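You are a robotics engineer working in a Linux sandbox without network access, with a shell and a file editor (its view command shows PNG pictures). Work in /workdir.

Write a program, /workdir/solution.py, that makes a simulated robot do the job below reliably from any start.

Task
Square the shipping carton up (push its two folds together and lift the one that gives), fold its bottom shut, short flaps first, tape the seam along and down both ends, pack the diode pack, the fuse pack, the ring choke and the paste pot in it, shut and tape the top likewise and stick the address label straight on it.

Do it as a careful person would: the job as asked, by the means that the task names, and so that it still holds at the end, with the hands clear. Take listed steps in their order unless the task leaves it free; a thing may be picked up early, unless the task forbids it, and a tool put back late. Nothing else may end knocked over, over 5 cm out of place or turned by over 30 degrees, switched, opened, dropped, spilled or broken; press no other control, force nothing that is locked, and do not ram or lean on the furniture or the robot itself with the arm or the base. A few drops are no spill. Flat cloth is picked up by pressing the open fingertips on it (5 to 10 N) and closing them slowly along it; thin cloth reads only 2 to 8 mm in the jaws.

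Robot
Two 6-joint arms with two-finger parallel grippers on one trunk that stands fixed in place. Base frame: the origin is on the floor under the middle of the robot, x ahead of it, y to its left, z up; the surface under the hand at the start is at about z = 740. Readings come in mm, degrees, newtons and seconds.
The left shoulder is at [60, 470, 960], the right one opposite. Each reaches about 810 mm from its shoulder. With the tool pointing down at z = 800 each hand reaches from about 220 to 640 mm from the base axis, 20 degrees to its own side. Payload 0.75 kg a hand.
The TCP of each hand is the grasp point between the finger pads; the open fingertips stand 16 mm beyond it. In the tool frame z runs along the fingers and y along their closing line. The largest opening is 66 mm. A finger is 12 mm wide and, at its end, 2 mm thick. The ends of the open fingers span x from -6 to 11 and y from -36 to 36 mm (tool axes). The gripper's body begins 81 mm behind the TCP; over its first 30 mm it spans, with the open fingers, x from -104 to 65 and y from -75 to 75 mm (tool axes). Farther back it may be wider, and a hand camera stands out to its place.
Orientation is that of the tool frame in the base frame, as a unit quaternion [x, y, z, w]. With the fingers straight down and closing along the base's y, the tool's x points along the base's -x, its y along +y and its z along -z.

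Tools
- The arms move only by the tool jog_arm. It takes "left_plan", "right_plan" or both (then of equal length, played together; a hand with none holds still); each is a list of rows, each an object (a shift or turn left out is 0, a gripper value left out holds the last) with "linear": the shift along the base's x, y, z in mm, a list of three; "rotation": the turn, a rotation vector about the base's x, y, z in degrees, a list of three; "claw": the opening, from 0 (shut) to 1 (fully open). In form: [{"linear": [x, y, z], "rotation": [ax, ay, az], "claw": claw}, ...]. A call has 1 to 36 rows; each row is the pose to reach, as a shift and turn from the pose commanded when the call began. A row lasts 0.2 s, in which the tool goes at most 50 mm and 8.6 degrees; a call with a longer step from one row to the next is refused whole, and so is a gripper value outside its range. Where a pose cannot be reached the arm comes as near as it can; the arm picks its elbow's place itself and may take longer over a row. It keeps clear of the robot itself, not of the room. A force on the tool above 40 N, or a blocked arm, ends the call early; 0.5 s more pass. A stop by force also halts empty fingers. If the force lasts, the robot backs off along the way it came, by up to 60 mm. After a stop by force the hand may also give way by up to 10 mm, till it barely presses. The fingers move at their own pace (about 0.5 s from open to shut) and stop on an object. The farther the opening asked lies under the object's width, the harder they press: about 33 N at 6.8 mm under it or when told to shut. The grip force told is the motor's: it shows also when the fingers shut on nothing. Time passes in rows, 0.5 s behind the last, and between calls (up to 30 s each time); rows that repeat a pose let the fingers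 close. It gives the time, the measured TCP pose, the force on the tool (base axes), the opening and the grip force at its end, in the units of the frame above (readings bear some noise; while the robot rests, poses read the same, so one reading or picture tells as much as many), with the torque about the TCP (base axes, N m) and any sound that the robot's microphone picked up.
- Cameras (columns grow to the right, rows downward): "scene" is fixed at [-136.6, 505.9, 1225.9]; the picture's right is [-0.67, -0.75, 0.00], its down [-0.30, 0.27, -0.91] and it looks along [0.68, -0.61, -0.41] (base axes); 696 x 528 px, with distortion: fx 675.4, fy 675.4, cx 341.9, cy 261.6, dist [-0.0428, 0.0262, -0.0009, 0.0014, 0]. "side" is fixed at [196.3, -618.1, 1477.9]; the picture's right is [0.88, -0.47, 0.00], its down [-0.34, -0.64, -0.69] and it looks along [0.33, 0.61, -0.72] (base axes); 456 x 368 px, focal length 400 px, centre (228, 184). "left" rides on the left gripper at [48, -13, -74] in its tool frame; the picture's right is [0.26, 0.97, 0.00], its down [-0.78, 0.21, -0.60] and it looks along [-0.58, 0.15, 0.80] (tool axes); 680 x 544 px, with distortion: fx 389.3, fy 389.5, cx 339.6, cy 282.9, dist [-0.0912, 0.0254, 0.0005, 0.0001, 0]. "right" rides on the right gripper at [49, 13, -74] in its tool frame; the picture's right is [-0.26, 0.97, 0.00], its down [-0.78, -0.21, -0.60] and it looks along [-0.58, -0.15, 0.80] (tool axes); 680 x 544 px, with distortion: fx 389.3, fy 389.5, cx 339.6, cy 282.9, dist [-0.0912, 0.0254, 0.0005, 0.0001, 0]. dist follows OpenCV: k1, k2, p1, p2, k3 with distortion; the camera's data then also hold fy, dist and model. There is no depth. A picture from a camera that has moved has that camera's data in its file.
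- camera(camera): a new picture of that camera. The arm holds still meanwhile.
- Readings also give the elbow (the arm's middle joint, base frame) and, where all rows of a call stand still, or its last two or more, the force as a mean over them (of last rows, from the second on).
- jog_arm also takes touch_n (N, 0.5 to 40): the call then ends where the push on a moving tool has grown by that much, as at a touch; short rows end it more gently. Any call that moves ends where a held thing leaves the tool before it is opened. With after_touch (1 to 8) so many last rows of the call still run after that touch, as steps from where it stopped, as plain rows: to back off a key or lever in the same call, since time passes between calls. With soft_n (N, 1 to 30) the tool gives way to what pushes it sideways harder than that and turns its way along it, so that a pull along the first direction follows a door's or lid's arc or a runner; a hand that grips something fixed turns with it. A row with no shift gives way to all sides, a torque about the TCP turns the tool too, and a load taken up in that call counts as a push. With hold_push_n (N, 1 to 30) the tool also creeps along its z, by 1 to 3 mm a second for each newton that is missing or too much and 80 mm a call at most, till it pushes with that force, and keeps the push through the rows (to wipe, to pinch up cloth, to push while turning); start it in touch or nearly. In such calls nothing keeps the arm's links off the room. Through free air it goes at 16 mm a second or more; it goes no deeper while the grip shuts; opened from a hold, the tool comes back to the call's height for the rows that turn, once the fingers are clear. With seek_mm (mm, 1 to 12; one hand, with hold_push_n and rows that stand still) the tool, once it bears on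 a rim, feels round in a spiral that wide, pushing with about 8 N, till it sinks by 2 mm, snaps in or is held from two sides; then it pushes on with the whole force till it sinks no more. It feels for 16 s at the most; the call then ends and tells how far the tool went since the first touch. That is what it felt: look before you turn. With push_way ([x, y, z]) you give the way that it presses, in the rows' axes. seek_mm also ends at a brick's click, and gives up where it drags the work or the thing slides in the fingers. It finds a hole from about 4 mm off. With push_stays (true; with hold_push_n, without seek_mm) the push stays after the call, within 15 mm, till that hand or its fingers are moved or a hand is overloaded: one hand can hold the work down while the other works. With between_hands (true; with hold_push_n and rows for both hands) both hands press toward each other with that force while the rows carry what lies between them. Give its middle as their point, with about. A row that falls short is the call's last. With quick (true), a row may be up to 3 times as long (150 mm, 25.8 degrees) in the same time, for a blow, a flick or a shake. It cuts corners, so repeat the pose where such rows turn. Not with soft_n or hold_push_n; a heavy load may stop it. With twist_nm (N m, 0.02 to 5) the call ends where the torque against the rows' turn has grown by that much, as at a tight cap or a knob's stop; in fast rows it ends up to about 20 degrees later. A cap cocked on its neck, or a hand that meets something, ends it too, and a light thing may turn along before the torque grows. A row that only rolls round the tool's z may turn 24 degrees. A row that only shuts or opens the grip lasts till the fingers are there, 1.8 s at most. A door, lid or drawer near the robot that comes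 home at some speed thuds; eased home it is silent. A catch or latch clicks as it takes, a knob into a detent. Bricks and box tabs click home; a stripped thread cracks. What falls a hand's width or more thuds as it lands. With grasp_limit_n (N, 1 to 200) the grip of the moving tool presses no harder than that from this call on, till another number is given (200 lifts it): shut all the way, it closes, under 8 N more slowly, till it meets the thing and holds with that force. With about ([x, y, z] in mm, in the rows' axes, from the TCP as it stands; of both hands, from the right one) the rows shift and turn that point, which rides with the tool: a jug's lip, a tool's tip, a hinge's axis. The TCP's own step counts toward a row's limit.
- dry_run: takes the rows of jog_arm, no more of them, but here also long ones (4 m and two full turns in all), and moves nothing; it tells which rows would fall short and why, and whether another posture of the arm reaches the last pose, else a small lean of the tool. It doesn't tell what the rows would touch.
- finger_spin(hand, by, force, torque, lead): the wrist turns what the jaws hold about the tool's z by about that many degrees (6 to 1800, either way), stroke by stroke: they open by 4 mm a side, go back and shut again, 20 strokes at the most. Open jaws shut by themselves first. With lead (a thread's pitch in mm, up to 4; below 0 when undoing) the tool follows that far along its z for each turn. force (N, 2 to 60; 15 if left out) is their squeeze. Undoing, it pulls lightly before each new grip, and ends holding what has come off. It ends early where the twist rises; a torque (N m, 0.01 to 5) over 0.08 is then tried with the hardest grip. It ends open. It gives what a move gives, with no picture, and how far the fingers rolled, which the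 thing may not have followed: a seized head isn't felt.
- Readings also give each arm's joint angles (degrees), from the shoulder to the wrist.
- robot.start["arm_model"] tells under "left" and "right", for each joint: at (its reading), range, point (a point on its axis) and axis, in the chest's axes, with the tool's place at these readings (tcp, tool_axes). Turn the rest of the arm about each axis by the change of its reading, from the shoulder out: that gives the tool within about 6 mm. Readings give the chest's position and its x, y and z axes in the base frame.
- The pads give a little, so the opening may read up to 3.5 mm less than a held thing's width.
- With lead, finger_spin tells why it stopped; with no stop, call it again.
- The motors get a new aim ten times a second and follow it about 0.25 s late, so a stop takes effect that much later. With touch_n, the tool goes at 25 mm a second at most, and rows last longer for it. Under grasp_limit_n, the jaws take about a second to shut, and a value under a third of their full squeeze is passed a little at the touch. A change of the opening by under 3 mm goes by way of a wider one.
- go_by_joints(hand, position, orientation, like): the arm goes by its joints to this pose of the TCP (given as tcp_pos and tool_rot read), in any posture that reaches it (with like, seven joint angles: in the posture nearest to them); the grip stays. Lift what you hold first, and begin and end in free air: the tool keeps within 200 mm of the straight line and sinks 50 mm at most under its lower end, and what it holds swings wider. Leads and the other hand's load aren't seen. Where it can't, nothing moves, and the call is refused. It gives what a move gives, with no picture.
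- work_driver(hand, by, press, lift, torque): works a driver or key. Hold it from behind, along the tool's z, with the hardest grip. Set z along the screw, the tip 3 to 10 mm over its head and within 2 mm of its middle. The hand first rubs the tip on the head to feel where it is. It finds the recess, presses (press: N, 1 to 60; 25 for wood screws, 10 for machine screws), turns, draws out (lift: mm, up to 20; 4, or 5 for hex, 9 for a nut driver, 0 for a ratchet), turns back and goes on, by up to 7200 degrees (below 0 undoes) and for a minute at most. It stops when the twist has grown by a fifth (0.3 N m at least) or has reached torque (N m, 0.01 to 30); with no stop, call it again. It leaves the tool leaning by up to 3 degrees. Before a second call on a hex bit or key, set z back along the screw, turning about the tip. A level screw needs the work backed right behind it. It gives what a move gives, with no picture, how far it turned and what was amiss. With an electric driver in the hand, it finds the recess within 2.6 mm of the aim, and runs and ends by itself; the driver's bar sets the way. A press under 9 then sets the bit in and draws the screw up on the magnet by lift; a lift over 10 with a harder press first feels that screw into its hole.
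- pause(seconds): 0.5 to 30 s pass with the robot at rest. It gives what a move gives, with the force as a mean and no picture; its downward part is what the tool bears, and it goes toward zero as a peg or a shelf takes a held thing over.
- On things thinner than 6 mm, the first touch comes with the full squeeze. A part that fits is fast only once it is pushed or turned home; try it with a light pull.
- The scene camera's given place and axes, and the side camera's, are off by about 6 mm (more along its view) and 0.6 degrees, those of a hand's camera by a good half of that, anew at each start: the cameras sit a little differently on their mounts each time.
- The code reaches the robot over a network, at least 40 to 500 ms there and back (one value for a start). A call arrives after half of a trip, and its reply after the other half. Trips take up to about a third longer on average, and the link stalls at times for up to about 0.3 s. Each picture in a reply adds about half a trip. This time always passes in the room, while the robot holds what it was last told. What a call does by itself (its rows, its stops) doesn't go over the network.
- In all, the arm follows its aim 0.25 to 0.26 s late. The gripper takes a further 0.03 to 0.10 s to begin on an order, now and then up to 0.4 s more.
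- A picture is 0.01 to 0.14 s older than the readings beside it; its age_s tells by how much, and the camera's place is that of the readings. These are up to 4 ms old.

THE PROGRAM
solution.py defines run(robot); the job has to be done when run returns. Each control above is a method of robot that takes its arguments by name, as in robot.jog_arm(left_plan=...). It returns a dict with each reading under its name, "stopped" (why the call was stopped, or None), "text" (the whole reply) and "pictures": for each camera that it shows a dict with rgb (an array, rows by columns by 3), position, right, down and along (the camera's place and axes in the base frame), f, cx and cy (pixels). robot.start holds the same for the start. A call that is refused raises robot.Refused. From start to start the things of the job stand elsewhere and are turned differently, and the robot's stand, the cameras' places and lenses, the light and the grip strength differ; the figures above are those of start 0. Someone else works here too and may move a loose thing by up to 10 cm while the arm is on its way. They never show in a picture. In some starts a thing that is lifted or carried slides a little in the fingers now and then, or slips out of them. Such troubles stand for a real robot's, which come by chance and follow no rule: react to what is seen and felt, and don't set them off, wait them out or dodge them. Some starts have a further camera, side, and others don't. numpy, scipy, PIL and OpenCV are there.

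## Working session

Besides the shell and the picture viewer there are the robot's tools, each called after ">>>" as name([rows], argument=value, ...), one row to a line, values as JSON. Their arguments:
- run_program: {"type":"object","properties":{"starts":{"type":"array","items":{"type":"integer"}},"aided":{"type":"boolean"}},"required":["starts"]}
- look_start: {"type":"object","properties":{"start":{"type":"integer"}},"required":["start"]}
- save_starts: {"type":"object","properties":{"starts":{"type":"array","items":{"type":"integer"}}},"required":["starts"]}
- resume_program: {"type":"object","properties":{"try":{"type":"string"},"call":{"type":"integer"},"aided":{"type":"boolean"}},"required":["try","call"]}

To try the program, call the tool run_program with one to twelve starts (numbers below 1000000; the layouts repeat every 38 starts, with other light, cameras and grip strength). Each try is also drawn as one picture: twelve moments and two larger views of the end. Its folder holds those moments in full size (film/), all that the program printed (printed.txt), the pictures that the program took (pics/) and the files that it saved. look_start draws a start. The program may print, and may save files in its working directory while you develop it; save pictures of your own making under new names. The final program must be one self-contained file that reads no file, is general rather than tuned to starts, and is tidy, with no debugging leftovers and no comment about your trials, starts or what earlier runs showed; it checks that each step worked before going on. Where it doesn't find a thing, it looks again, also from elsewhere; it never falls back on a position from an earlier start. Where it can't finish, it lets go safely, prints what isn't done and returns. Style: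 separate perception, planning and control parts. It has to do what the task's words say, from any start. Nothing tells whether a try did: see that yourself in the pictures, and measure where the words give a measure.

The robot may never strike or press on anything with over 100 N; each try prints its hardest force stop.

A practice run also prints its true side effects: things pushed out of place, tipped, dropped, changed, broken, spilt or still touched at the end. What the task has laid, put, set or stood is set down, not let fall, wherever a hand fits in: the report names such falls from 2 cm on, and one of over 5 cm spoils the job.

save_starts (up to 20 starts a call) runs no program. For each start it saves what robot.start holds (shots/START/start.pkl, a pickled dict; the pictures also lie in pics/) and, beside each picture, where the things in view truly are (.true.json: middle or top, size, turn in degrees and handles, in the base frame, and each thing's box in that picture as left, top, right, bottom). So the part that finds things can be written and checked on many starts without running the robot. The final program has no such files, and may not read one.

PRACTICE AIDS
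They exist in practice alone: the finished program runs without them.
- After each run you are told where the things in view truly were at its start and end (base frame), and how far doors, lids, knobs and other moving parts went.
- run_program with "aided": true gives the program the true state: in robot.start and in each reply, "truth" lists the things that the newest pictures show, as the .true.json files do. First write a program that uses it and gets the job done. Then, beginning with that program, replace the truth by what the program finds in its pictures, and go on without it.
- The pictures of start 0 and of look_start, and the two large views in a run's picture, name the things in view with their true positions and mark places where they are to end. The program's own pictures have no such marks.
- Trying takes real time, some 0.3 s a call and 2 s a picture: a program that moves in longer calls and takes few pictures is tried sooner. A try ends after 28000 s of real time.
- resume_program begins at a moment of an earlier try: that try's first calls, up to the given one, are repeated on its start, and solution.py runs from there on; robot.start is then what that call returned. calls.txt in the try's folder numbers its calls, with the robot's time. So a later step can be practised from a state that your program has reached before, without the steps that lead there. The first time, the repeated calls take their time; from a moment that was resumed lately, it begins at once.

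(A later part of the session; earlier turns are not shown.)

```bash
cd /workdir && cat prog/f_job.py
```

```text
from e_control import *


# ======================================================================================
# The job. Every step looks, plans, acts and checks, and can be begun again from any state.
# ======================================================================================

REST = (20, -20, 120, 0, 70, 20)
CALIBRATION_POSTURES = {
    'left': ((50, 34, 76, -86, 25, -122), (51, 32, 71, -15, 49, 25), (66, 44, 76, -100, 72, -11), (56, 43, 68, -72, 40, 74),
             (51, 16, 82, 14, 26, 121), (29, -32, 134, 48, 27, 21), (80, 1, 135, -90, 63, 12)),
    'right': ((64, 37, 84, -82, 68, -112), (47, 29, 73, -55, 62, -12), (58, 42, 69, -65, 51, 120), (35, 25, 72, 10, 63, 24),
              (-6, 2, 111, 73, 48, 64), (44, -35, 154, -77, 22, 5), (65, -29, 144, -107, 35, -111))}
VIEWPOINTS = ((0, 1), (35, 0.9), (-35, 1.25), (10, 1.6), (60, 1.1))    # swing round the thing, and share of the distance
GOOD_FIT, TRIES = 0.5, 5
NO_PUSH = wrench()


class Moved(Trouble):
    """A thing is no longer where it was seen."""


class Eyes:
    """Takes the cameras to the things and keeps the scene up to date."""

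    def __init__(self, rig, scene):
        self.rig, self.scene = rig, scene
        self.other_states = ()

    def look(self, hand, point, swing=0, elevation=52, distance=340, steady=False):
        """A list with one view of the point, or an empty one if the camera cannot get there."""
        rig = self.rig
        plan = plan_look(self.scene, hand, rig[hand].mount, rig[OTHER[hand]].balls(), point,
                         toward_shoulder(hand, point) + swing, elevation, distance, steady)
        if plan.score < 0 or rig[hand].held:
            return []
        rig.travel(hand, plan.tools[hand](), FULL_GAP, hold=2)
        return [rig.picture(hand)]

    def find(self, name, near, hands, reach=130, swing=180, rise=0, distance=340, wanted=2, views=()):
        """The frame of a rigid thing, and the views that showed it."""
        views = list(views)
        for (side, far), hand in zip(VIEWPOINTS, itertools.cycle(hands)):
            views += self.look(hand, apply(near, LOOKS[name].centre), side, 66, distance * far)
            frame, quality = locate(views[-2:], name, near, reach, swing, rise)
            if quality > LOOKS[name].good_fit:
                if len(views) >= wanted:
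                    return frame, views
                near = frame
        raise Trouble(f'the {name} was not found')

    def confirm(self, hand, name, frame):
        """Looks once more from where the hand stands, just before it takes the thing."""
        found, quality = locate([self.rig.picture(hand)], name, frame, 0)
        if quality < 0.6 * LOOKS[name].good_fit or np.linalg.norm(apply(found, LOOKS[name].centre) - apply(frame, LOOKS[name].centre)) > 9:
            raise Moved(f'the {name} is not where it was seen')

    def see_carton(self, hands=HANDS, flaps=()):
        """Finds the carton anew; returns the views."""
        scene = self.scene
        for swing, far in VIEWPOINTS[:4]:
            views = [view for hand in hands for view in self.look(hand, scene.carton.middle, swing, 52, 420 * far)]
            fits = [locate_carton(views, state, flaps) for state in (scene.carton, *self.other_states)]
            carton, quality = max(fits, key=lambda found: found[1])
            if quality > GOOD_FIT:
                scene.carton, self.other_states = carton, ()
                return views
        raise Trouble('the carton was not found')

    def see_inside(self, name):
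        """Whether a look from above shows the good in the carton."""
        carton = self.scene.carton
        views = self.look('right', carton.middle, 0, 90, 280, steady=True)
        plane = [(x, y, GOODS[name][2] - SHORT_HINGE) for x in range(-96, 97, 4) for y in range(-66, 67, 4)]
        return bool(views) and share_of(views, LOOKS[name].colour, apply(carton.frame, plane)) > 0.015

    def confirm_carton(self, *hands):
        if any(disagreement(self.rig.picture(hand), self.scene.carton, self.scene.edge) > 0.1 for hand in hands):
            raise Moved('the carton is not where it was seen')


class Job:
    def __init__(self, robot):
        self.scene = Scene()
        self.rig = Rig(robot, self.scene)
        self.eyes = Eyes(self.rig, self.scene)
        self.tries = 0
        self.wary = True
        self.gun_home = self.feeder_home = None
        self.taped = self.label_laid = False

    def stages(self):
        def closing(end):
            return [(f'folding the short {end} flaps', self.fold_short_flaps),
                    (f'folding the long {end} flaps', self.fold_long_flaps), (f'taping the {end}', self.tape)]

        return [('calibrating the cameras', self.calibrate), ('finding the things', self.survey),
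                ('making room', self.make_room), ('opening the carton', self.open_carton), ('squaring the carton', self.overbend),
                ('standing the carton up', self.stand_up), *closing('bottom'), ('turning the carton over', self.turn_over),
                *((f'packing the {name}', functools.partial(self.pack, name)) for name in GOODS),
                *closing('top'), ('sticking the label on', self.stick_label), ('putting the label feeder back', self.restore_feeder)]

    def attempt(self, stage):
        """Does a step; after trouble the hands are drawn back, the carton is found anew and it is tried again."""
        self.tries, surprises = 0, 0
        for attempt in itertools.count():
            self.wary = surprises < 2
            try:
                if attempt:
                    self.recover()
                return stage()
            except Moved as trouble:
                print(trouble)
                surprises += 1
            except (Trouble, self.rig.robot.Refused) as trouble:
                print(trouble)
                self.tries += 1
                if self.tries >= TRIES:
                    raise Trouble(trouble) from trouble

    # ---- Common moves

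    def rest(self, *hands):
        for hand in hands:
            self.rig.travel(hand, REST)

    def approach(self, poses, gaps, back=STANDOFF, check=True):
        """Brings the hands along their fingers to poses by the carton, after a last look at it."""
        for hand, tool in poses.items():
            self.rig.travel(hand, backed(tool, back), gaps[hand], hold=1)
        if check and self.wary:
            self.eyes.confirm_carton(*poses)
        self.rig.move(step=15, hold=1, **poses)
        self.rig.settle(*poses)

    def leave(self, *hands, back=STANDOFF):
        self.rig.move(step=15, pushes=dict.fromkeys(hands, NO_PUSH), **{hand: backed(self.rig[hand].goal, back) for hand in hands})

    def lift_off(self, hand, shift):
        """Eases a downward push before the hand rises, so that it drags nothing along."""
        goal = self.rig[hand].goal
        self.rig.move(step=4, pushes={hand: NO_PUSH}, **{hand: shifted(goal, 12 * Z)})
        self.rig.move(step=12, **{hand: shifted(goal, shift)})

    def withdraw(self):
        """Frees the hands from whatever they touch. The gun is put back while the left hand still holds the carton."""
        rig = self.rig
        for hand in HANDS[::-1]:
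            arm = rig[hand]
            if arm.held and not holds(arm):
                self.scene.lose(arm.held[0], arm.tool @ inverse(arm.held[1]))
                arm.release()
            arm.ease()
            if not arm.held:
                rig.stay(3, gaps={hand: min(arm.gap + 14, FULL_GAP) if arm.gap > arm.opening + 1 else arm.opening})
            for _ in range(4):
                goal = plan_retreat(self.scene, hand, arm.goal, arm.opening, arm.load, rig[OTHER[hand]].balls())
                if goal is None:
                    break
                rig.move(step=12, **{hand: goal})
            if arm.held and arm.held[0] == 'gun':
                self.return_gun()

    def recover(self):
        self.withdraw()
        carton = self.scene.carton
        if carton is not None and self.scene.gun is not None:
            self.eyes.see_carton(flaps=(2, 3) if carton.standing else ())

    def give_up(self):
        """Sets down what the hands hold and takes them away."""
        self.withdraw()
        for hand in HANDS:
            if self.rig[hand].held:
                self.set_aside(hand)
        self.rest(*HANDS)
        if self.feeder_home is not None:
            self.restore_feeder()

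    # ---- Getting to know the room

    def calibrate(self):
        rig, views = self.rig, {hand: [] for hand in HANDS}
        self.rest('right')
        for hand in HANDS:
            for posture in CALIBRATION_POSTURES[hand]:
                rig.travel(hand, posture + rig.rng.uniform(-1, 1, 6) * (3, 0, 0, 6, 6, 12) * (self.tries > 0), hold=3)
                views[hand].append(rig.picture(hand))
            self.rest(hand)
        found, spots, doubt = calibrate(views['left'] + views['right'])
        if doubt > 0.6:
            raise Trouble('the pictures do not agree')
        self.scene.card = find_card(spots, self.scene.table)
        for hand in HANDS:
            rig[hand].recalibrate(*found[hand], table_tint(views[hand]))

    def find_feeder(self, reach=120):
        """Finds the feeder by its label, or by its own outline once that is gone; returns the views."""
        scene = self.scene
        if scene.label is None:
            scene.feeder, views = self.eyes.find('feeder', scene.feeder, ('left',), 40, 20, distance=380)
        else:
            scene.label, views = self.eyes.find('label', scene.label, ('left',), reach, 50, 3, 300)
            scene.feeder = scene.label @ pose(None, (26, 0, -FEEDER_SIZE[2]))
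        return views

    def survey(self):
        scene, eyes = self.scene, self.eyes
        scene.label = flat_pose(350, 130, scene.table + FEEDER_SIZE[2], 0)
        views = self.find_feeder(200)
        scene.table = scene.feeder[2, 3]
        scene.tray, over_tray = eyes.find('tray', flat_pose(575, 190, scene.table, 0), ('left',), 170)
        for name in GOODS:
            near = shifted(scene.tray, TRAY_FLOOR * Z)
            frame, quality = locate(over_tray, name, near, 95)
            scene.goods[name] = frame if quality > LOOKS[name].good_fit else eyes.find(name, near, ('left',), 110, distance=260)[0]
        middle, over_carton = eyes.find('flat carton', flat_pose(460, -160, scene.table, -90), HANDS, 180, distance=420)
        gun, over_gun = eyes.find('gun', flat_pose(625, -540, scene.table + GUN_HALF, 0), ('right',), 180, 40, distance=400)
        scene.edge = find_edge(views + over_carton + over_gun, scene.table)
        scene.carton, scene.gun = flat_carton(giving_way(over_carton, middle)), gun

    # ---- Making room

    def shove_feeder(self, shift):
        rig, scene = self.rig, self.scene
        plan = plan_shove(scene, shift)
        if plan.score < 0:
            raise Trouble('the label feeder is out of reach')
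        (hand, tool), = plan.tools.items()
        self.rest(OTHER[hand])
        self.approach(plan.poses(0, 15), {hand: FULL_GAP}, 30, check=False)
        rig.move(step=5, **{hand: tool(0, 0)})
        rig.stay(3, pushes={hand: FEEDER_DRAG * unit(shift)})
        parts = int(np.linalg.norm(shift) / 50) + 1
        for part in range(parts):
            rig.move(step=8, **{hand: tool((part + 1) / parts, 0)})
            if apart(rig[hand].tool, rig[hand].goal)[0] > 35:
                raise Trouble('the label feeder does not slide')
            scene.shift_feeder(shift / parts)
        rig.move(step=8, pushes={hand: NO_PUSH}, **{hand: tool(1, 25)})
        self.leave(hand, back=30)
        self.rest('right')
        self.find_feeder()

    def make_room(self):
        """Slides the label feeder aside if it stands in the left hand's way."""
        if self.feeder_home is None:
            self.feeder_home = self.scene.feeder
        else:
            self.find_feeder()
        shift = room_shift(self.scene)
        if shift is not None:
            self.shove_feeder(shift)

    def restore_feeder(self):
        scene, home = self.scene, self.feeder_home
        if apart(scene.feeder, home)[0] > 15:
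            self.find_feeder()
        for _ in range(3):
            shift = (home - scene.feeder)[:3, 3] * (1, 1, 0)
            if abs(shift @ scene.feeder[:3, 1]) > 15:
                self.bring(functools.partial(yielding_scores, shift=shift), grid((400, 460, 520), (-170, -230), (0, -45)))
                self.shove_feeder(shift)
        distance, angle = apart(scene.feeder, home)
        if distance > 42 or angle > 25:
            raise Trouble('the label feeder is not back in its place')
        self.rest(*HANDS)

    # ---- Moving the carton

    def bring(self, scores, seeds):
        """Moves the carton until it stands where scores(scene, carton) are good."""
        scene = self.scene
        for moving in (3, 6, 9, 12, 12, 12):
            start = scene.carton
            score, goal = best_place(start, seeds, lambda there: itertools.chain(scores(scene, there), reaching_scores(scene, start, there)), moving)
            if score < 0:
                raise Trouble('there is no room for the carton')
            if goal is start:
                return start
            self.drag(goal) if start.skew < 45 else self.draw(goal) if start.pinchable else self.carry(goal)
            self.eyes.see_carton()
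            seeds = [(*goal.middle[:2], yaw_of(goal.frame))]
        raise Trouble('the carton does not go where it is led')

    def drag(self, goal):
        """Slides the flat carton toward the goal: with both hands, or without a turn with the right one alone."""
        rig, scene = self.rig, self.scene
        _, way = best_slide(scene, scene.carton, goal)
        straight = slides(scene.carton, scene.carton.moved(goal.middle - scene.carton.middle, 0))[0]
        for way, hands in [(way[:count], HANDS) for count in (7, 5, 3)] + [(straight[:count], ('right',)) for count in (7, 5, 3)]:
            plan = plan_drag(scene, way, hands)
            if min(plan.score, passage(scene, way)) > 0:
                break
        else:
            raise Trouble('the flat carton is out of reach')
        self.approach({hand: shifted(tool, 12 * Z) for hand, tool in plan.poses(way[0]).items()}, dict.fromkeys(hands, 0))
        rig.move(step=5, hold=2, pushes=dict.fromkeys(hands, -11 * Z), **plan.poses(way[0]))
        for before, after in itertools.pairwise(way[::2]):
            goals = plan.poses(after)
            rig.stay(2, pushes={hand: 5 * unit((goals[hand] - plan.tools[hand](before))[:3, 3] + 1e-6 * Z) - 11 * Z for hand in hands})
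            rig.move(step=8, hold=1, **goals)
        scene.carton = way[-1]
        rig.move(step=6, pushes=dict.fromkeys(hands, NO_PUSH), **{hand: shifted(rig[hand].tool, 12 * Z) for hand in hands})
        self.leave(*hands)

    def draw(self, goal):
        """Leads the open carton by one of its flaps."""
        rig, scene = self.rig, self.scene
        start = scene.carton
< truncated lines 311-532 >
...vel('right', backed(raised(0), 80), 44, hold=2)
        if self.wary:
            self.eyes.confirm('right', 'gun', scene.gun)
        rig.move(step=15, hold=1, right=backed(raised(0), 12))
        rig.settle('right')
        rig.move(step=4, hold=1, right=raised(0))
        self.gun_home = scene.gun if self.gun_home is None else self.gun_home
        self.close('right', 'gun', GUN_GRIP)
        for shares, force in ((np.arange(1, 7) / 16, 2), (np.arange(7, 17) / 16, 3)):
            rig.move(pushes={'right': force * Z}, right=[raised(share) for share in shares])
        hanging = shifted(raised(1), 45 * Z)
        rig.move(step=12, pushes={'right': gun_wrench(hanging, 0 * Z)}, right=hanging)
        self.check_hold(rig['right'])

    def return_gun(self):
        rig, scene, arm = self.rig, self.scene, self.rig['right']
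        raised = plan_raising(scene, self.gun_home).tools['right']
        over = shifted(raised(1), 45 * Z)
        if arm.goal[2, 3] > over[2, 3] - 20:
            rig.move(right=gun_way(scene, arm.goal, over, arm.load))
        upright = min(1, np.degrees(np.arcsin(-(arm.goal @ inverse(GUN_GRIP))[2, 0].clip(-1, 0))) / 88)
        for shares, force in ((np.linspace(upright, upright * 0.4, 10), 4), (np.linspace(upright * 0.4, 0, 7), 1)):
            rig.move(step=15, pushes={'right': force * Z}, right=[raised(share) for share in shares])
        rig.stay(4, gaps={'right': 44}, pushes={'right': NO_PUSH})
        arm.release()
        scene.gun = self.gun_home
        self.leave('right', back=80)
        scene.gun, _ = self.eyes.find('gun', scene.gun, ('right',), distance=330, wanted=1)
        distance, angle = apart(scene.gun, self.gun_home)
        if distance > 35 or angle > 20:
            raise Trouble('the gun is not back in its place')
        self.gun_home = None

    def press_top(self, spot, gap, force):
        """The left hand comes down on the long flaps and keeps them shut."""
        self.rig.travel('left', shifted(spot, 30 * Z), gap, hold=1)
        self.rig.move(step=6, hold=3, pushes={'left': -force * Z}, left=spot)
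        self.check_shut('left')

    def check_shut(self, hand):
        if lowest(self.rig[hand].tool) > self.scene.carton.top + 9:
            raise Trouble('the long flaps do not lie flat')

    def shut_seam(self):
        """The right hand shuts the long flaps, and the left one takes them over."""
        rig, scene, carton = self.rig, self.scene, self.scene.carton
        spot = plan_pressing(scene, carton, plan_taping(scene, carton), False).tools['left']()
        right = plan_shutting(scene, carton, spot).tools['right']
        self.rest('left')
        rig.travel('right', right(70), FULL_GAP, hold=1)
        if self.wary:
            self.eyes.confirm_carton('right')
        rig.settle('right')
        rig.move(step=6, hold=3, pushes={'right': -20 * Z}, right=right(0))
        self.check_shut('right')
        scene.carton = replace(carton, up=SHUT)
        self.press_top(spot, FULL_GAP, 22)
        rig.move(step=10, pushes={'right': NO_PUSH}, right=[right(0), right(70)])

    def roll_tape(self):
        rig, scene, arm = self.rig, self.scene, self.rig['right']
        carton = scene.carton
        taping, ahead = plan_taping(scene, carton), seam_frame(carton)[:3, 0]
        gun = taping.tools['right']

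        def roll(force, *stations, step=5, hold=0):
            rig.move(step, 3, hold, pushes={'right': gun_wrench(gun(*stations[-1]), force)}, right=[gun(*station) for station in stations])
            self.check_hold(arm)

        def press(way, force, *station):
            """Returns the push that makes the roller bear on an end wall with that force; much more would twist the gun."""
            push = 4.0
            for _ in range(6):
                roll(push * way, station, step=3, hold=2)
                lack = force - roller_force(arm.tool, arm.moment, way)
                if lack < 0.3:
                    break
                push += min(lack, 2.5)
            return push * way

        def lay(force, station):
            """Rolls on to the station; tells whether tape was heard to be laid."""
            heard = len(rig.heard)
            roll(force, station, step=4)
            if 'snap' in rig.heard:
                raise Trouble('the tape tore')
            return 'rip' in rig.heard[heard:]

        def height():
            return (inverse(seam_frame(carton)) @ arm.tool @ inverse(GUN_GRIP))[2, 3]

        def lay_top(*spots):
            """The roller is aimed at the height where it rests, and lower if the tape does not stick."""
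            for along, share in spots:
                station = (along, height(), share)
                if not any(lay(-force * Z, station) for force in (13, 18, 23)):
                    raise Trouble('the tape does not stick to the flaps')

        def lay_near_end(force):
            """Rolls down the near wall until the tape is long enough, or is cut."""
            sag = np.clip(-9 - height(), -10, 10)
            roll(0 * Z, (131, sag - 19, 1))
            rig.heard = ''
            push = press(-ahead, force, 116, sag - 19, 1)
            for depth in (29, 39, 48):
                roll(push if 'rip' in rig.heard else push - depth / 25 * ahead, (116, sag - depth, 1), step=4)
                if 'snap' in rig.heard:
                    break
            if 'rip' not in rig.heard or height() > -33:
                raise Trouble('the tape does not take on the near end')
            if 'snap' in rig.heard:
                roll(0 * Z, (140, sag - depth, 1), (150, -30, 0.3), step=12)
            else:
                roll(-2 * ahead, (116, sag - depth, 0.3))
                roll(0 * Z, (150, -30, 0.3), step=12)

        rig.move(right=gun_way(scene, arm.goal, gun(-140, -40, 0, 110), arm.load))
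        rig.heard = ''
        for force in (5.1, 5.8, 6.5):
            roll(0 * Z, (-135, -40, 0), step=20, hold=1)
            rig.settle('right')
            if lay(press(ahead, force, -116, -40, 0), (-116, -8, 0)):
                break
        else:
            raise Trouble('the tape does not take on the far end')
        roll(0 * Z, (-119, -4, 0), (-114, 22, 0), (-92, 20, 0), step=4)
        roll(-13 * Z, (-92, 8, 0), step=3, hold=2)
        lay_top((-50, 0), (-5, 0))
        self.lift_off('left', 50 * Z + 10 * ahead)
        self.press_top(plan_pressing(scene, carton, taping, True).tools['left'](), 0, 20)
        lay_top((45, 0.05), (94, 0.1))
        roll(0 * Z, (100, 20, 0.1), step=3)
        roll(0 * Z, (118, 22, 1), (131, 9, 1), (131, -9, 1), step=6, hold=1)
        lay_near_end(force)
        roll(0 * Z, (170, 60, 0.1), step=15)

    def tape(self):
        rig, scene = self.rig, self.scene
        if not self.taped:
            self.fold_long_flaps()
            self.bring(taping_scores, grid((370, 420), (-70, -120, -170), (0,)))
            self.shut_seam()
            self.eyes.see_carton(('right',))
            self.fetch_gun()
            self.roll_tape()
            self.taped = True
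            self.lift_off('left', 50 * Z)
        elif self.gun_home is not None:
            self.fetch_gun()
        if rig['right'].held:
            self.return_gun()
        views = self.eyes.see_carton(flaps=(2, 3))
        if min(scene.carton.up[2:]) < 75 or share_of(views, tape_colour, apply(seam_frame(scene.carton), np.outer(np.linspace(-90, 90, 40), X))) < 0.85:
            self.taped = False
            raise Trouble('the seam is not taped shut')
        scene.carton = replace(scene.carton, up=SHUT)

    # ---- Packing

    def close(self, hand, name, grip):
        """Shuts the jaws on a thing, which from then on rides with the hand."""
        arm = self.rig[hand]
        self.rig.stay(5, gaps={hand: 0})
        arm.hold(name, grip)
        if not holds(arm):
            arm.release()
            self.rig.stay(3, gaps={hand: FULL_GAP})
            raise Trouble(f'the fingers missed the {name}')
        self.scene.take(name)

    @staticmethod
    def check_hold(arm):
        if not holds(arm):
            raise Trouble(f'the {arm.held[0]} slipped from the fingers')

    def find_good(self, hand, name):
        """Looks for the good where it was, on the tray or on the bench."""
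        scene = self.scene
        frame = scene.goods[name]
        for reach in (125, 30):
            frame[2, 3] = scene.floor_at(frame[:3, 3])
            frame, _ = self.eyes.find(name, frame, (hand,), reach, distance=240, wanted=1)
            if scene.floor_at(frame[:3, 3]) == frame[2, 3]:
                break
        scene.goods[name] = frame

    def take(self, hand, name, grips):
        rig, scene = self.rig, self.scene
        plan, grip = plan_taking(scene, hand, name, scene.goods[name], grips)
        if plan.score < 0:
            raise Trouble(f'the {name} is out of reach')
        tool = plan.tools[hand]
        rig.travel(hand, backed(tool(0), 55), taking_gap(name), hold=2)
        if self.wary:
            self.eyes.confirm(hand, name, scene.goods[name])
        rig.settle(hand)
        rig.move(step=10, hold=1, **{hand: tool(0)})
        rig.settle(hand)
        self.close(hand, name, grip)
        rig.move(step=12, **{hand: tool(50)})
        self.check_hold(rig[hand])

    def set_aside(self, hand):
        """Sets the held thing down where both hands can reach it."""
        rig, scene, arm = self.rig, self.scene, self.rig[hand]
        name, grip = arm.held
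        plan = plan_handover(scene, name, [(0, grip)], hand)
        if plan.score < 0:
            raise Trouble(f'there is no room to set the {name} down')
        tool = plan.tools[hand]
        rig.travel(hand, tool(50))
        rig.move(step=8, hold=2, **{hand: tool(-2)})
        self.check_hold(arm)
        rig.stay(4, gaps={hand: taking_gap(name)})
        arm.release()
        scene.lose(name, tool(0) @ inverse(grip))
        self.leave(hand, back=55)

    def fetch_good(self, name):
        """Gets the good into the right hand, by way of the left one if it lies too far off."""
        rig, scene, grips = self.rig, self.scene, [(0, packing_grip(name))]
        if not rig['left'].held:
            self.bring(functools.partial(packing_scores, names=list(scene.goods)), grid((400, 460, 520), (-220, -280, -340), (0, -45, -90)))
            if plan_taking(scene, 'right', name, scene.goods[name], grips)[0].score < 5:
                self.rest('right')
                self.find_good('left', name)
                self.take('left', name, handover_grips(scene, name))
        if rig['left'].held:
            self.set_aside('left')
        self.rest('left')
        self.find_good('right', name)
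        self.take('right', name, grips)

    def put_in(self, name):
        rig, arm = self.rig, self.rig['right']
        plan = plan_placing(self.scene, self.scene.carton, name)
        if plan.score < 0:
            self.set_aside('right')
            raise Trouble('the hand cannot reach into the carton')
        tool = plan.tools['right']
        rig.travel('right', tool(170), hold=2)
        if self.wary:
            self.eyes.confirm_carton('right')
        rig.settle('right')
        rig.move(step=12, hold=1, right=tool(36))
        rig.move(step=6, turning=3, hold=2, right=[tool(16), tool(0)])
        self.check_hold(arm)
        rig.stay(4, gaps={'right': GOODS[name][1] + 7})
        arm.release()
        rig.move(step=12, turning=4, right=[tool(16), tool(36), tool(170)])

    def pack(self, name):
        rig, scene = self.rig, self.scene
        if name in scene.goods and scene.carton.covers(scene.goods[name][:3, 3]):
            scene.take(name)
        if name in scene.goods or rig['left'].held:
            self.fetch_good(name)
        if rig['right'].held:
            self.put_in(name)
        self.eyes.see_carton(('right',))
        if not self.eyes.see_inside(name):
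            raise Trouble(f'the {name} is not in the carton')

    # ---- Labelling

    def peel_label(self):
        rig, scene = self.rig, self.scene
        self.find_feeder()
        plan = plan_peeling(scene)
        if plan.score < 0:
            raise Trouble('the label is out of reach')
        tool = plan.tools['left']()
        rig.travel('left', backed(tool, 45), 26, hold=2)
        if self.wary:
            self.eyes.confirm('left', 'label', scene.label)
        rig.move(step=6, hold=1, left=tool)
        rig.settle('left')
        self.close('left', 'label', inverse(scene.label) @ tool)
        rig.move(step=10, left=[shifted(tool, 20 * Z - 5 * scene.feeder[:3, 0]), shifted(tool, 80 * Z), shifted(tool, 170 * Z)])

    def stick_label(self):
        rig, scene = self.rig, self.scene
        if not self.label_laid:
            if not rig['left'].held:
                self.bring(labelling_scores, grid((380, 430, 480), (-70, -130, -190), (0, -25, -50)))
                self.rest('right')
                self.peel_label()
            plan = plan_laying(scene, scene.carton)
            lay, dab = (lambda *station: plan.tools['left'](station, None)), (lambda *spot: plan.tools['right'](None, spot))
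            rig.travel('right', dab(70, -70, 60), 0, hold=1)
            rig.move(left=[shifted(lay(-40, 110, 40), 50 * Z), lay(-20, 110, 40)])
            if self.wary:
                self.eyes.confirm_carton('right')
            rig.settle('left')
            rig.move(step=5, hold=2, left=[lay(*station) for station in ((-12, 76, 40), (-22, 58, 38), (-34, 35, 36), (-41, 15, 35), (-42, 7, 35))])
            rig.move(step=10, right=[dab(40, 0, 30), dab(40, 0, 1)])
            rig.stay(4, pushes={'right': -8 * Z})
            rig.stay(4, gaps={'left': 10})
            rig['left'].release()
            self.label_laid = True
            rig.move(step=4, left=lay(-75, 14, 35))
            rig.move(left=lay(-110, 70, 35))
            for last, spot in itertools.pairwise(((40, 0), (0, 0), (-44, 0), (-44, 25), (-44, -25), (0, -25), (44, -25), (44, 25), (0, 25))):
                rig.move(step=12, pushes={'right': NO_PUSH}, right=dab(*last, 14))
                rig.move(step=12, right=[dab(*spot, 14), dab(*spot, 2)])
                rig.move(hold=2, pushes={'right': -6 * Z}, right=dab(*spot, 0))
            rig.move(step=12, pushes={'right': NO_PUSH}, right=dab(*spot, 60))
        views = self.eyes.see_carton()
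        found, quality = locate(views, 'label', label_place(scene.carton), 60, 40)
        if quality < GOOD_FIT or abs(wrap(yaw_of(found) - yaw_of(scene.carton.frame), 180)) > 10:
            raise Trouble('the label does not sit straight on the carton')


def run(robot):
    job = Job(robot)
    stages = job.stages()
    for index, (name, stage) in enumerate(stages):
        try:
            job.attempt(stage)
        except Trouble:
            print('Not done:', ', '.join(name for name, _ in stages[index:]))
            with contextlib.suppress(Trouble, robot.Refused):
                job.give_up()
            return
    print('The carton is packed, taped and labelled.')
```

```bash
cd /workdir && sed -n 305,535p prog/f_job.py
```

```text
        self.leave(*hands)

    def draw(self, goal):
        """Leads the open carton by one of its flaps."""
        rig, scene = self.rig, self.scene
        start = scene.carton
        _, way = best_way(scene, start, goal)
        plan = plan_pinch(scene, way)
        if plan.score < 0:
            raise Trouble('no hand can lead the carton there')
        (hand, tool), = plan.tools.items()
        self.rest(OTHER[hand])
        self.approach(plan.poses(start), {hand: 30})
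        rig.stay(4, gaps={hand: 0})
        if rig[hand].gap < 0.8:
            rig.stay(2, gaps={hand: 30})
            raise Trouble('the fingers missed the flap')
        self.eyes.other_states = (start, goal)
        rig.move(step=14, turning=4, **{hand: [shifted(tool(carton), 2 * Z) for carton in way]})
        rig.move(hold=2, **{hand: tool(goal)})
        scene.carton = goal
        rig.stay(3, gaps={hand: 26})
        self.leave(hand)

    def carry(self, goal):
        """Takes the carton between both hands to the goal."""
        rig, scene = self.rig, self.scene
        start = scene.carton
        plan, way = plan_carry(scene, start, goal), carry_way(scene, start, goal)
        if plan.score < 0:
            raise Trouble('the hands cannot carry the carton there')
        grip, *_ = squeeze_frame(start, goal)

        def squeeze(carton):
            across = (carton.frame @ grip)[:3, 0]
            return {hand: -SIDE[hand] * 7 * across for hand in HANDS}

        self.approach(plan.poses(start, 20), dict.fromkeys(HANDS, 0), 30)
        rig.move(step=8, **plan.poses(start, 0))
        rig.stay(4, pushes=squeeze(start))
        self.eyes.other_states = (start, goal)
        for part in (way[1:6], way[6:10], way[10:-1]):
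            rig.move(step=12, pushes=squeeze(part[-1]), **plan.ways([(carton, 0) for carton in part]))
            scene.carton = min((start, goal), key=lambda state: apart(state.frame, part[-1].frame)[1])
        rig.move(step=4, hold=2, **plan.poses(goal.at(shifted(goal.frame, -2 * Z)), 0))
        scene.carton = goal
        rig.move(step=6, pushes=dict.fromkeys(HANDS, NO_PUSH), **plan.poses(goal, 20))
        self.leave(*HANDS, back=30)

    # ---- Squaring up

    def open_carton(self):
        rig, scene = self.rig, self.scene
        if scene.carton.skew > 12:
            return
        scene.carton = replace(scene.carton, skew=FLAT)
        carton = self.bring(squaring_scores, grid((400, 450, 500), (-90, -150, -210, -270), (-90, -70, -110)))
        plan, along = plan_opening(scene, carton), carton.footing()[:3, 0]
        self.approach({hand: shifted(tool, Z * (scene.table + 6 - lowest(tool))) for hand, tool in plan.poses(FLAT, 12).items()},
                      dict.fromkeys(HANDS, 0), 30)
        rig.feel_down(*HANDS)
        level = {hand: lowest(rig[hand].tool) - scene.table for hand in HANDS}
        level['right'] += (0, 1.2, -1, 2, 0)[self.tries]

        def poses(skew, out):
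            return {hand: shifted(tool, Z * (level[hand] - (hand == 'left'))) for hand, tool in plan.poses(skew, out).items()}

        def pushes(force):
            return {'left': 0.75 * force * along, 'right': -force * along}

        def span():
            return np.linalg.norm(apply(rig['left'].tool, FINGERTIP) - apply(rig['right'].tool, FINGERTIP))

        force = (17, 17, 19, 19, 15)[self.tries]
        rig.move(step=4, hold=1, **poses(FLAT, 9))
        rig.settle('right', within=0.8)
        rig.move(step=4, hold=1, **poses(FLAT, 0))
        rig.stay(8, pushes=pushes(force))
        flat_span = span()
        for skew in (10, 25):
            rig.move(step=5, hold=1, **poses(skew, 0))
        if span() > flat_span - 3.5:
            rig.move(step=8, **poses(FLAT, 0))
            rig.move(step=4, pushes=pushes(0), **poses(FLAT, 12))
            raise Trouble('the fold did not give')
        for skew, share in ((35, 0.85), (45, 0.68), (55, 0.45), (60, 0.35)):
            rig.move(step=8, pushes=pushes(share * force), **poses(skew, 0))
        rig.move(step=12, pushes=pushes(0), **{hand: [poses(45, 2)[hand], poses(20, 20)[hand]] for hand in HANDS})
        scene.table += (level['left'] + level['right']) / 2
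        scene.carton = replace(carton, skew=21).on(scene.table)
        self.leave(*HANDS, back=30)
        self.eyes.see_carton()
        if scene.carton.skew <= 12:
            raise Trouble('the carton fell flat again')

    def overbend(self):
        """Bends the walls past the square, so that they spring back to it."""
        rig, scene = self.rig, self.scene
        self.open_carton()
        carton = scene.carton
        if carton.skew < 85:
            plan = plan_overbend(scene, carton)
            if plan.score < -14:
                raise Trouble('the hands cannot reach the opened carton')
            footing, wall = carton.footing(), plan.tools['right']
            first = max(10, carton.skew - 12)
            pin = plan.tools['left'](first, 165, BOARD)
            self.approach({'left': shifted(pin, 5 * Z), 'right': wall(first, 165, BOARD)}, dict.fromkeys(HANDS, 0), 35)
            rig.move(step=6, hold=1, pushes={'left': -14 * Z}, left=pin, right=wall(first, 150, BOARD))
            arc = [(angle, 133, max(BOARD, 20 - (angle - first - 10) / 3)) for angle in np.arange(first + 15, 136, 5)]
            rig.move(step=12, right=[wall(*station) for station in arc])
            rig.move(step=6, pushes={'right': -3 * footing[:3, :3] @ unit(X + Z)}, right=wall(141, 133, BOARD))
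            rig.wait(16)
            rig.move(step=12, pushes={'right': NO_PUSH}, right=[wall(angle, 133, BOARD) for angle in range(130, 70, -10)] + [wall(60, 150, 30)])
            scene.carton = replace(carton, skew=90)
            self.leave(*HANDS)
            self.eyes.see_carton()
        if scene.carton.skew < 85:
            raise Trouble('the carton is not square yet')

    def stand_up(self):
        scene = self.scene
        if scene.carton.lying:
            self.overbend()
            start = scene.carton
            _, goal = best_place(stood_up(scene, start, 430), grid((380, 430, 480), (-60, -120, -180), (-90, -70)),
                                 lambda there: itertools.chain(short_flap_scores(scene, there), reaching_scores(scene, start, there)), 0)
            self.draw(goal)
            self.eyes.see_carton()
        if not scene.carton.standing:
            raise Trouble('the carton does not stand on its flaps')

    def turn_over(self):
        """Two quarter turns, end over end."""
        scene = self.scene
        for _ in range(3):
            if scene.carton.frame[2, 2] < -0.5:
                scene.carton = Carton(scene.carton.frame @ pose(rot_y(180)), up=UPRIGHT, down=SHUT)
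                self.taped = False
            if scene.carton.up == UPRIGHT:
                return
            self.carry(plan_tumble(scene, scene.carton))
            self.eyes.see_carton()
        raise Trouble('the carton did not turn over')

    # ---- Folding

    def fold_short_flaps(self):
        rig, scene = self.rig, self.scene
        carton = self.bring(short_flap_scores, grid((380, 430, 480), (-60, -120, -180), (-90, -70, -110)))
        plan = plan_short_flaps(scene, carton)
        self.approach(plan.poses(0, 20), dict.fromkeys(HANDS, 0))
        rig.move(step=6, **plan.poses(0, 0))
        for first, last, force in ((0, 30, 2), (30, 60, 3), (60, 90, 4), (90, 120, 4), (120, 142.5, 4)):
            rig.move(pushes={hand: -force * carton.flap(SHORT_FLAP[hand], last)[:3, 0] for hand in HANDS},
                     **plan.ways([(angle, 0) for angle in np.arange(first + 7.5, last + 1, 7.5)]))
        rig.wait(12)
        rig.move(pushes=dict.fromkeys(HANDS, NO_PUSH), **plan.ways([(angle, 0) for angle in np.arange(135, 59, -7.5)]))
        scene.carton = replace(carton.skewed(90), up=(73, 73, 0, 0))
        self.leave(*HANDS, back=60)
        self.eyes.see_carton(flaps=(0, 1))
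        if min(scene.carton.up[:2]) < 50:
            raise Trouble('a short flap sprang back')
        scene.carton = replace(scene.carton, up=(73, 73, 0, 0))

    def fold_long_flap(self, hand, tool, forces, bracing):
        """Folds the hand's long flap flat, while the other hand bears down with the force bracing."""
        rig, carton, first = self.rig, self.scene.carton, 0
        rig.move(step=6, **{hand: tool(0)})
        for last, force in forces:
            normal = carton.flap(LONG_FLAP[hand], last)[:3, 0]
            rig.move(pushes={hand: -force * normal, OTHER[hand]: force * normal * (1, 1, 0) - bracing * Z},
                     **{hand: [tool(angle) for angle in np.arange(first + 7.5, last + 1, 7.5)], OTHER[hand]: rig[OTHER[hand]].goal})
            if apart(rig[hand].tool, rig[hand].goal)[0] > 20:
                raise Trouble('a long flap jams')
            first = last
        rig.stay(3, pushes={hand: -14 * Z})
        if lowest(rig[hand].tool) > carton.top + 12:
            raise Trouble('a long flap does not go down')

    def wedge_short_flaps(self, spread):
        """The right fingers spread between the edges of the short flaps and take them down."""
        rig, arm = self.rig, self.rig['right']
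        rig.move(step=12, hold=1, right=spread(47))
        rig.settle('right')
        rig.stay(3, gaps={'right': 54})
        for height, force in ((40, 7), (33, 10), (27, 10), (23, 10), (22, 14), (22, 18), (22, 21)):
            rig.move(step=3, hold=1, pushes={'right': -force * Z}, right=spread(height))
            tip = apply(inverse(self.scene.carton.frame) @ arm.tool, FINGERTIP)[2]
            if tip + wedge_depth(LENGTH - 2 * FLAP, arm.gap) < SHORT_HINGE - 0.5:
                return rig.move(hold=1, pushes={'right': -6 * Z}, right=spread(tip))
        raise Trouble('the short flaps do not go down')

    def fold_long_flaps(self):
        rig, scene = self.rig, self.scene
        if min(scene.carton.up[2:]) < 32:
            carton = self.bring(long_flap_scores, grid((370, 420, 470), (-70, -120, -170), (0, -20, 20)))
            first = plan_first_long_flap(scene, carton)
            spread, fold = functools.partial(first.tools['right'], 0, 0), first.tools['left']
            rig.travel('right', spread(130), 46)
            self.approach({'left': fold(0, 20, 0)}, {'left': 0})
            self.wedge_short_flaps(spread)
            self.fold_long_flap('left', lambda angle: fold(angle, 0, 0), ((30, 3), (60, 4), (97.5, 8)), 3)
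            scene.carton = replace(carton, up=(90, 90, 90, 0))
            rig.stay(3, gaps={'right': 30}, pushes={'right': NO_PUSH})
            rig.move(right=spread(140))
            second = plan_second_long_flap(scene, carton, rig['left'].goal).tools['right']
            self.approach({'right': second(0, 20)}, {'right': 0}, check=False)
            self.fold_long_flap('right', lambda angle: second(angle, 0), ((15, 2), (30, 3), (60, 4), (97.5, 8)), 14)
            rig.wait(12)
            back = np.arange(90, 40, -7.5)
            rig.move(pushes=dict.fromkeys(HANDS, NO_PUSH), left=[fold(angle, 0, 0) for angle in back], right=[second(angle, 0) for angle in back])
            scene.carton = replace(carton, up=(88, 88, 52, 52))
            self.leave(*HANDS, back=60)
            self.eyes.see_carton(flaps=(2, 3))
        if min(scene.carton.up[2:]) < 32:
            raise Trouble('a long flap sprang back')

    # ---- Taping

    def fetch_gun(self):
        rig, scene = self.rig, self.scene
        scene.gun, _ = self.eyes.find('gun', scene.gun, ('right',), swing=180 if self.gun_home is not None else 40, distance=330, wanted=1)
        plan = plan_raising(scene, scene.gun)
        if plan.score < 0:
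            raise Trouble('the gun cannot be raised where it lies')
        raised = plan.tools['right']
        rig.travel('right', backed(raised(0), 80), 44, hold=2)
        if self.wary:
            self.eyes.confirm('right', 'gun', scene.gun)
        rig.move(step=15, hold=1, right=backed(raised(0), 12))
```

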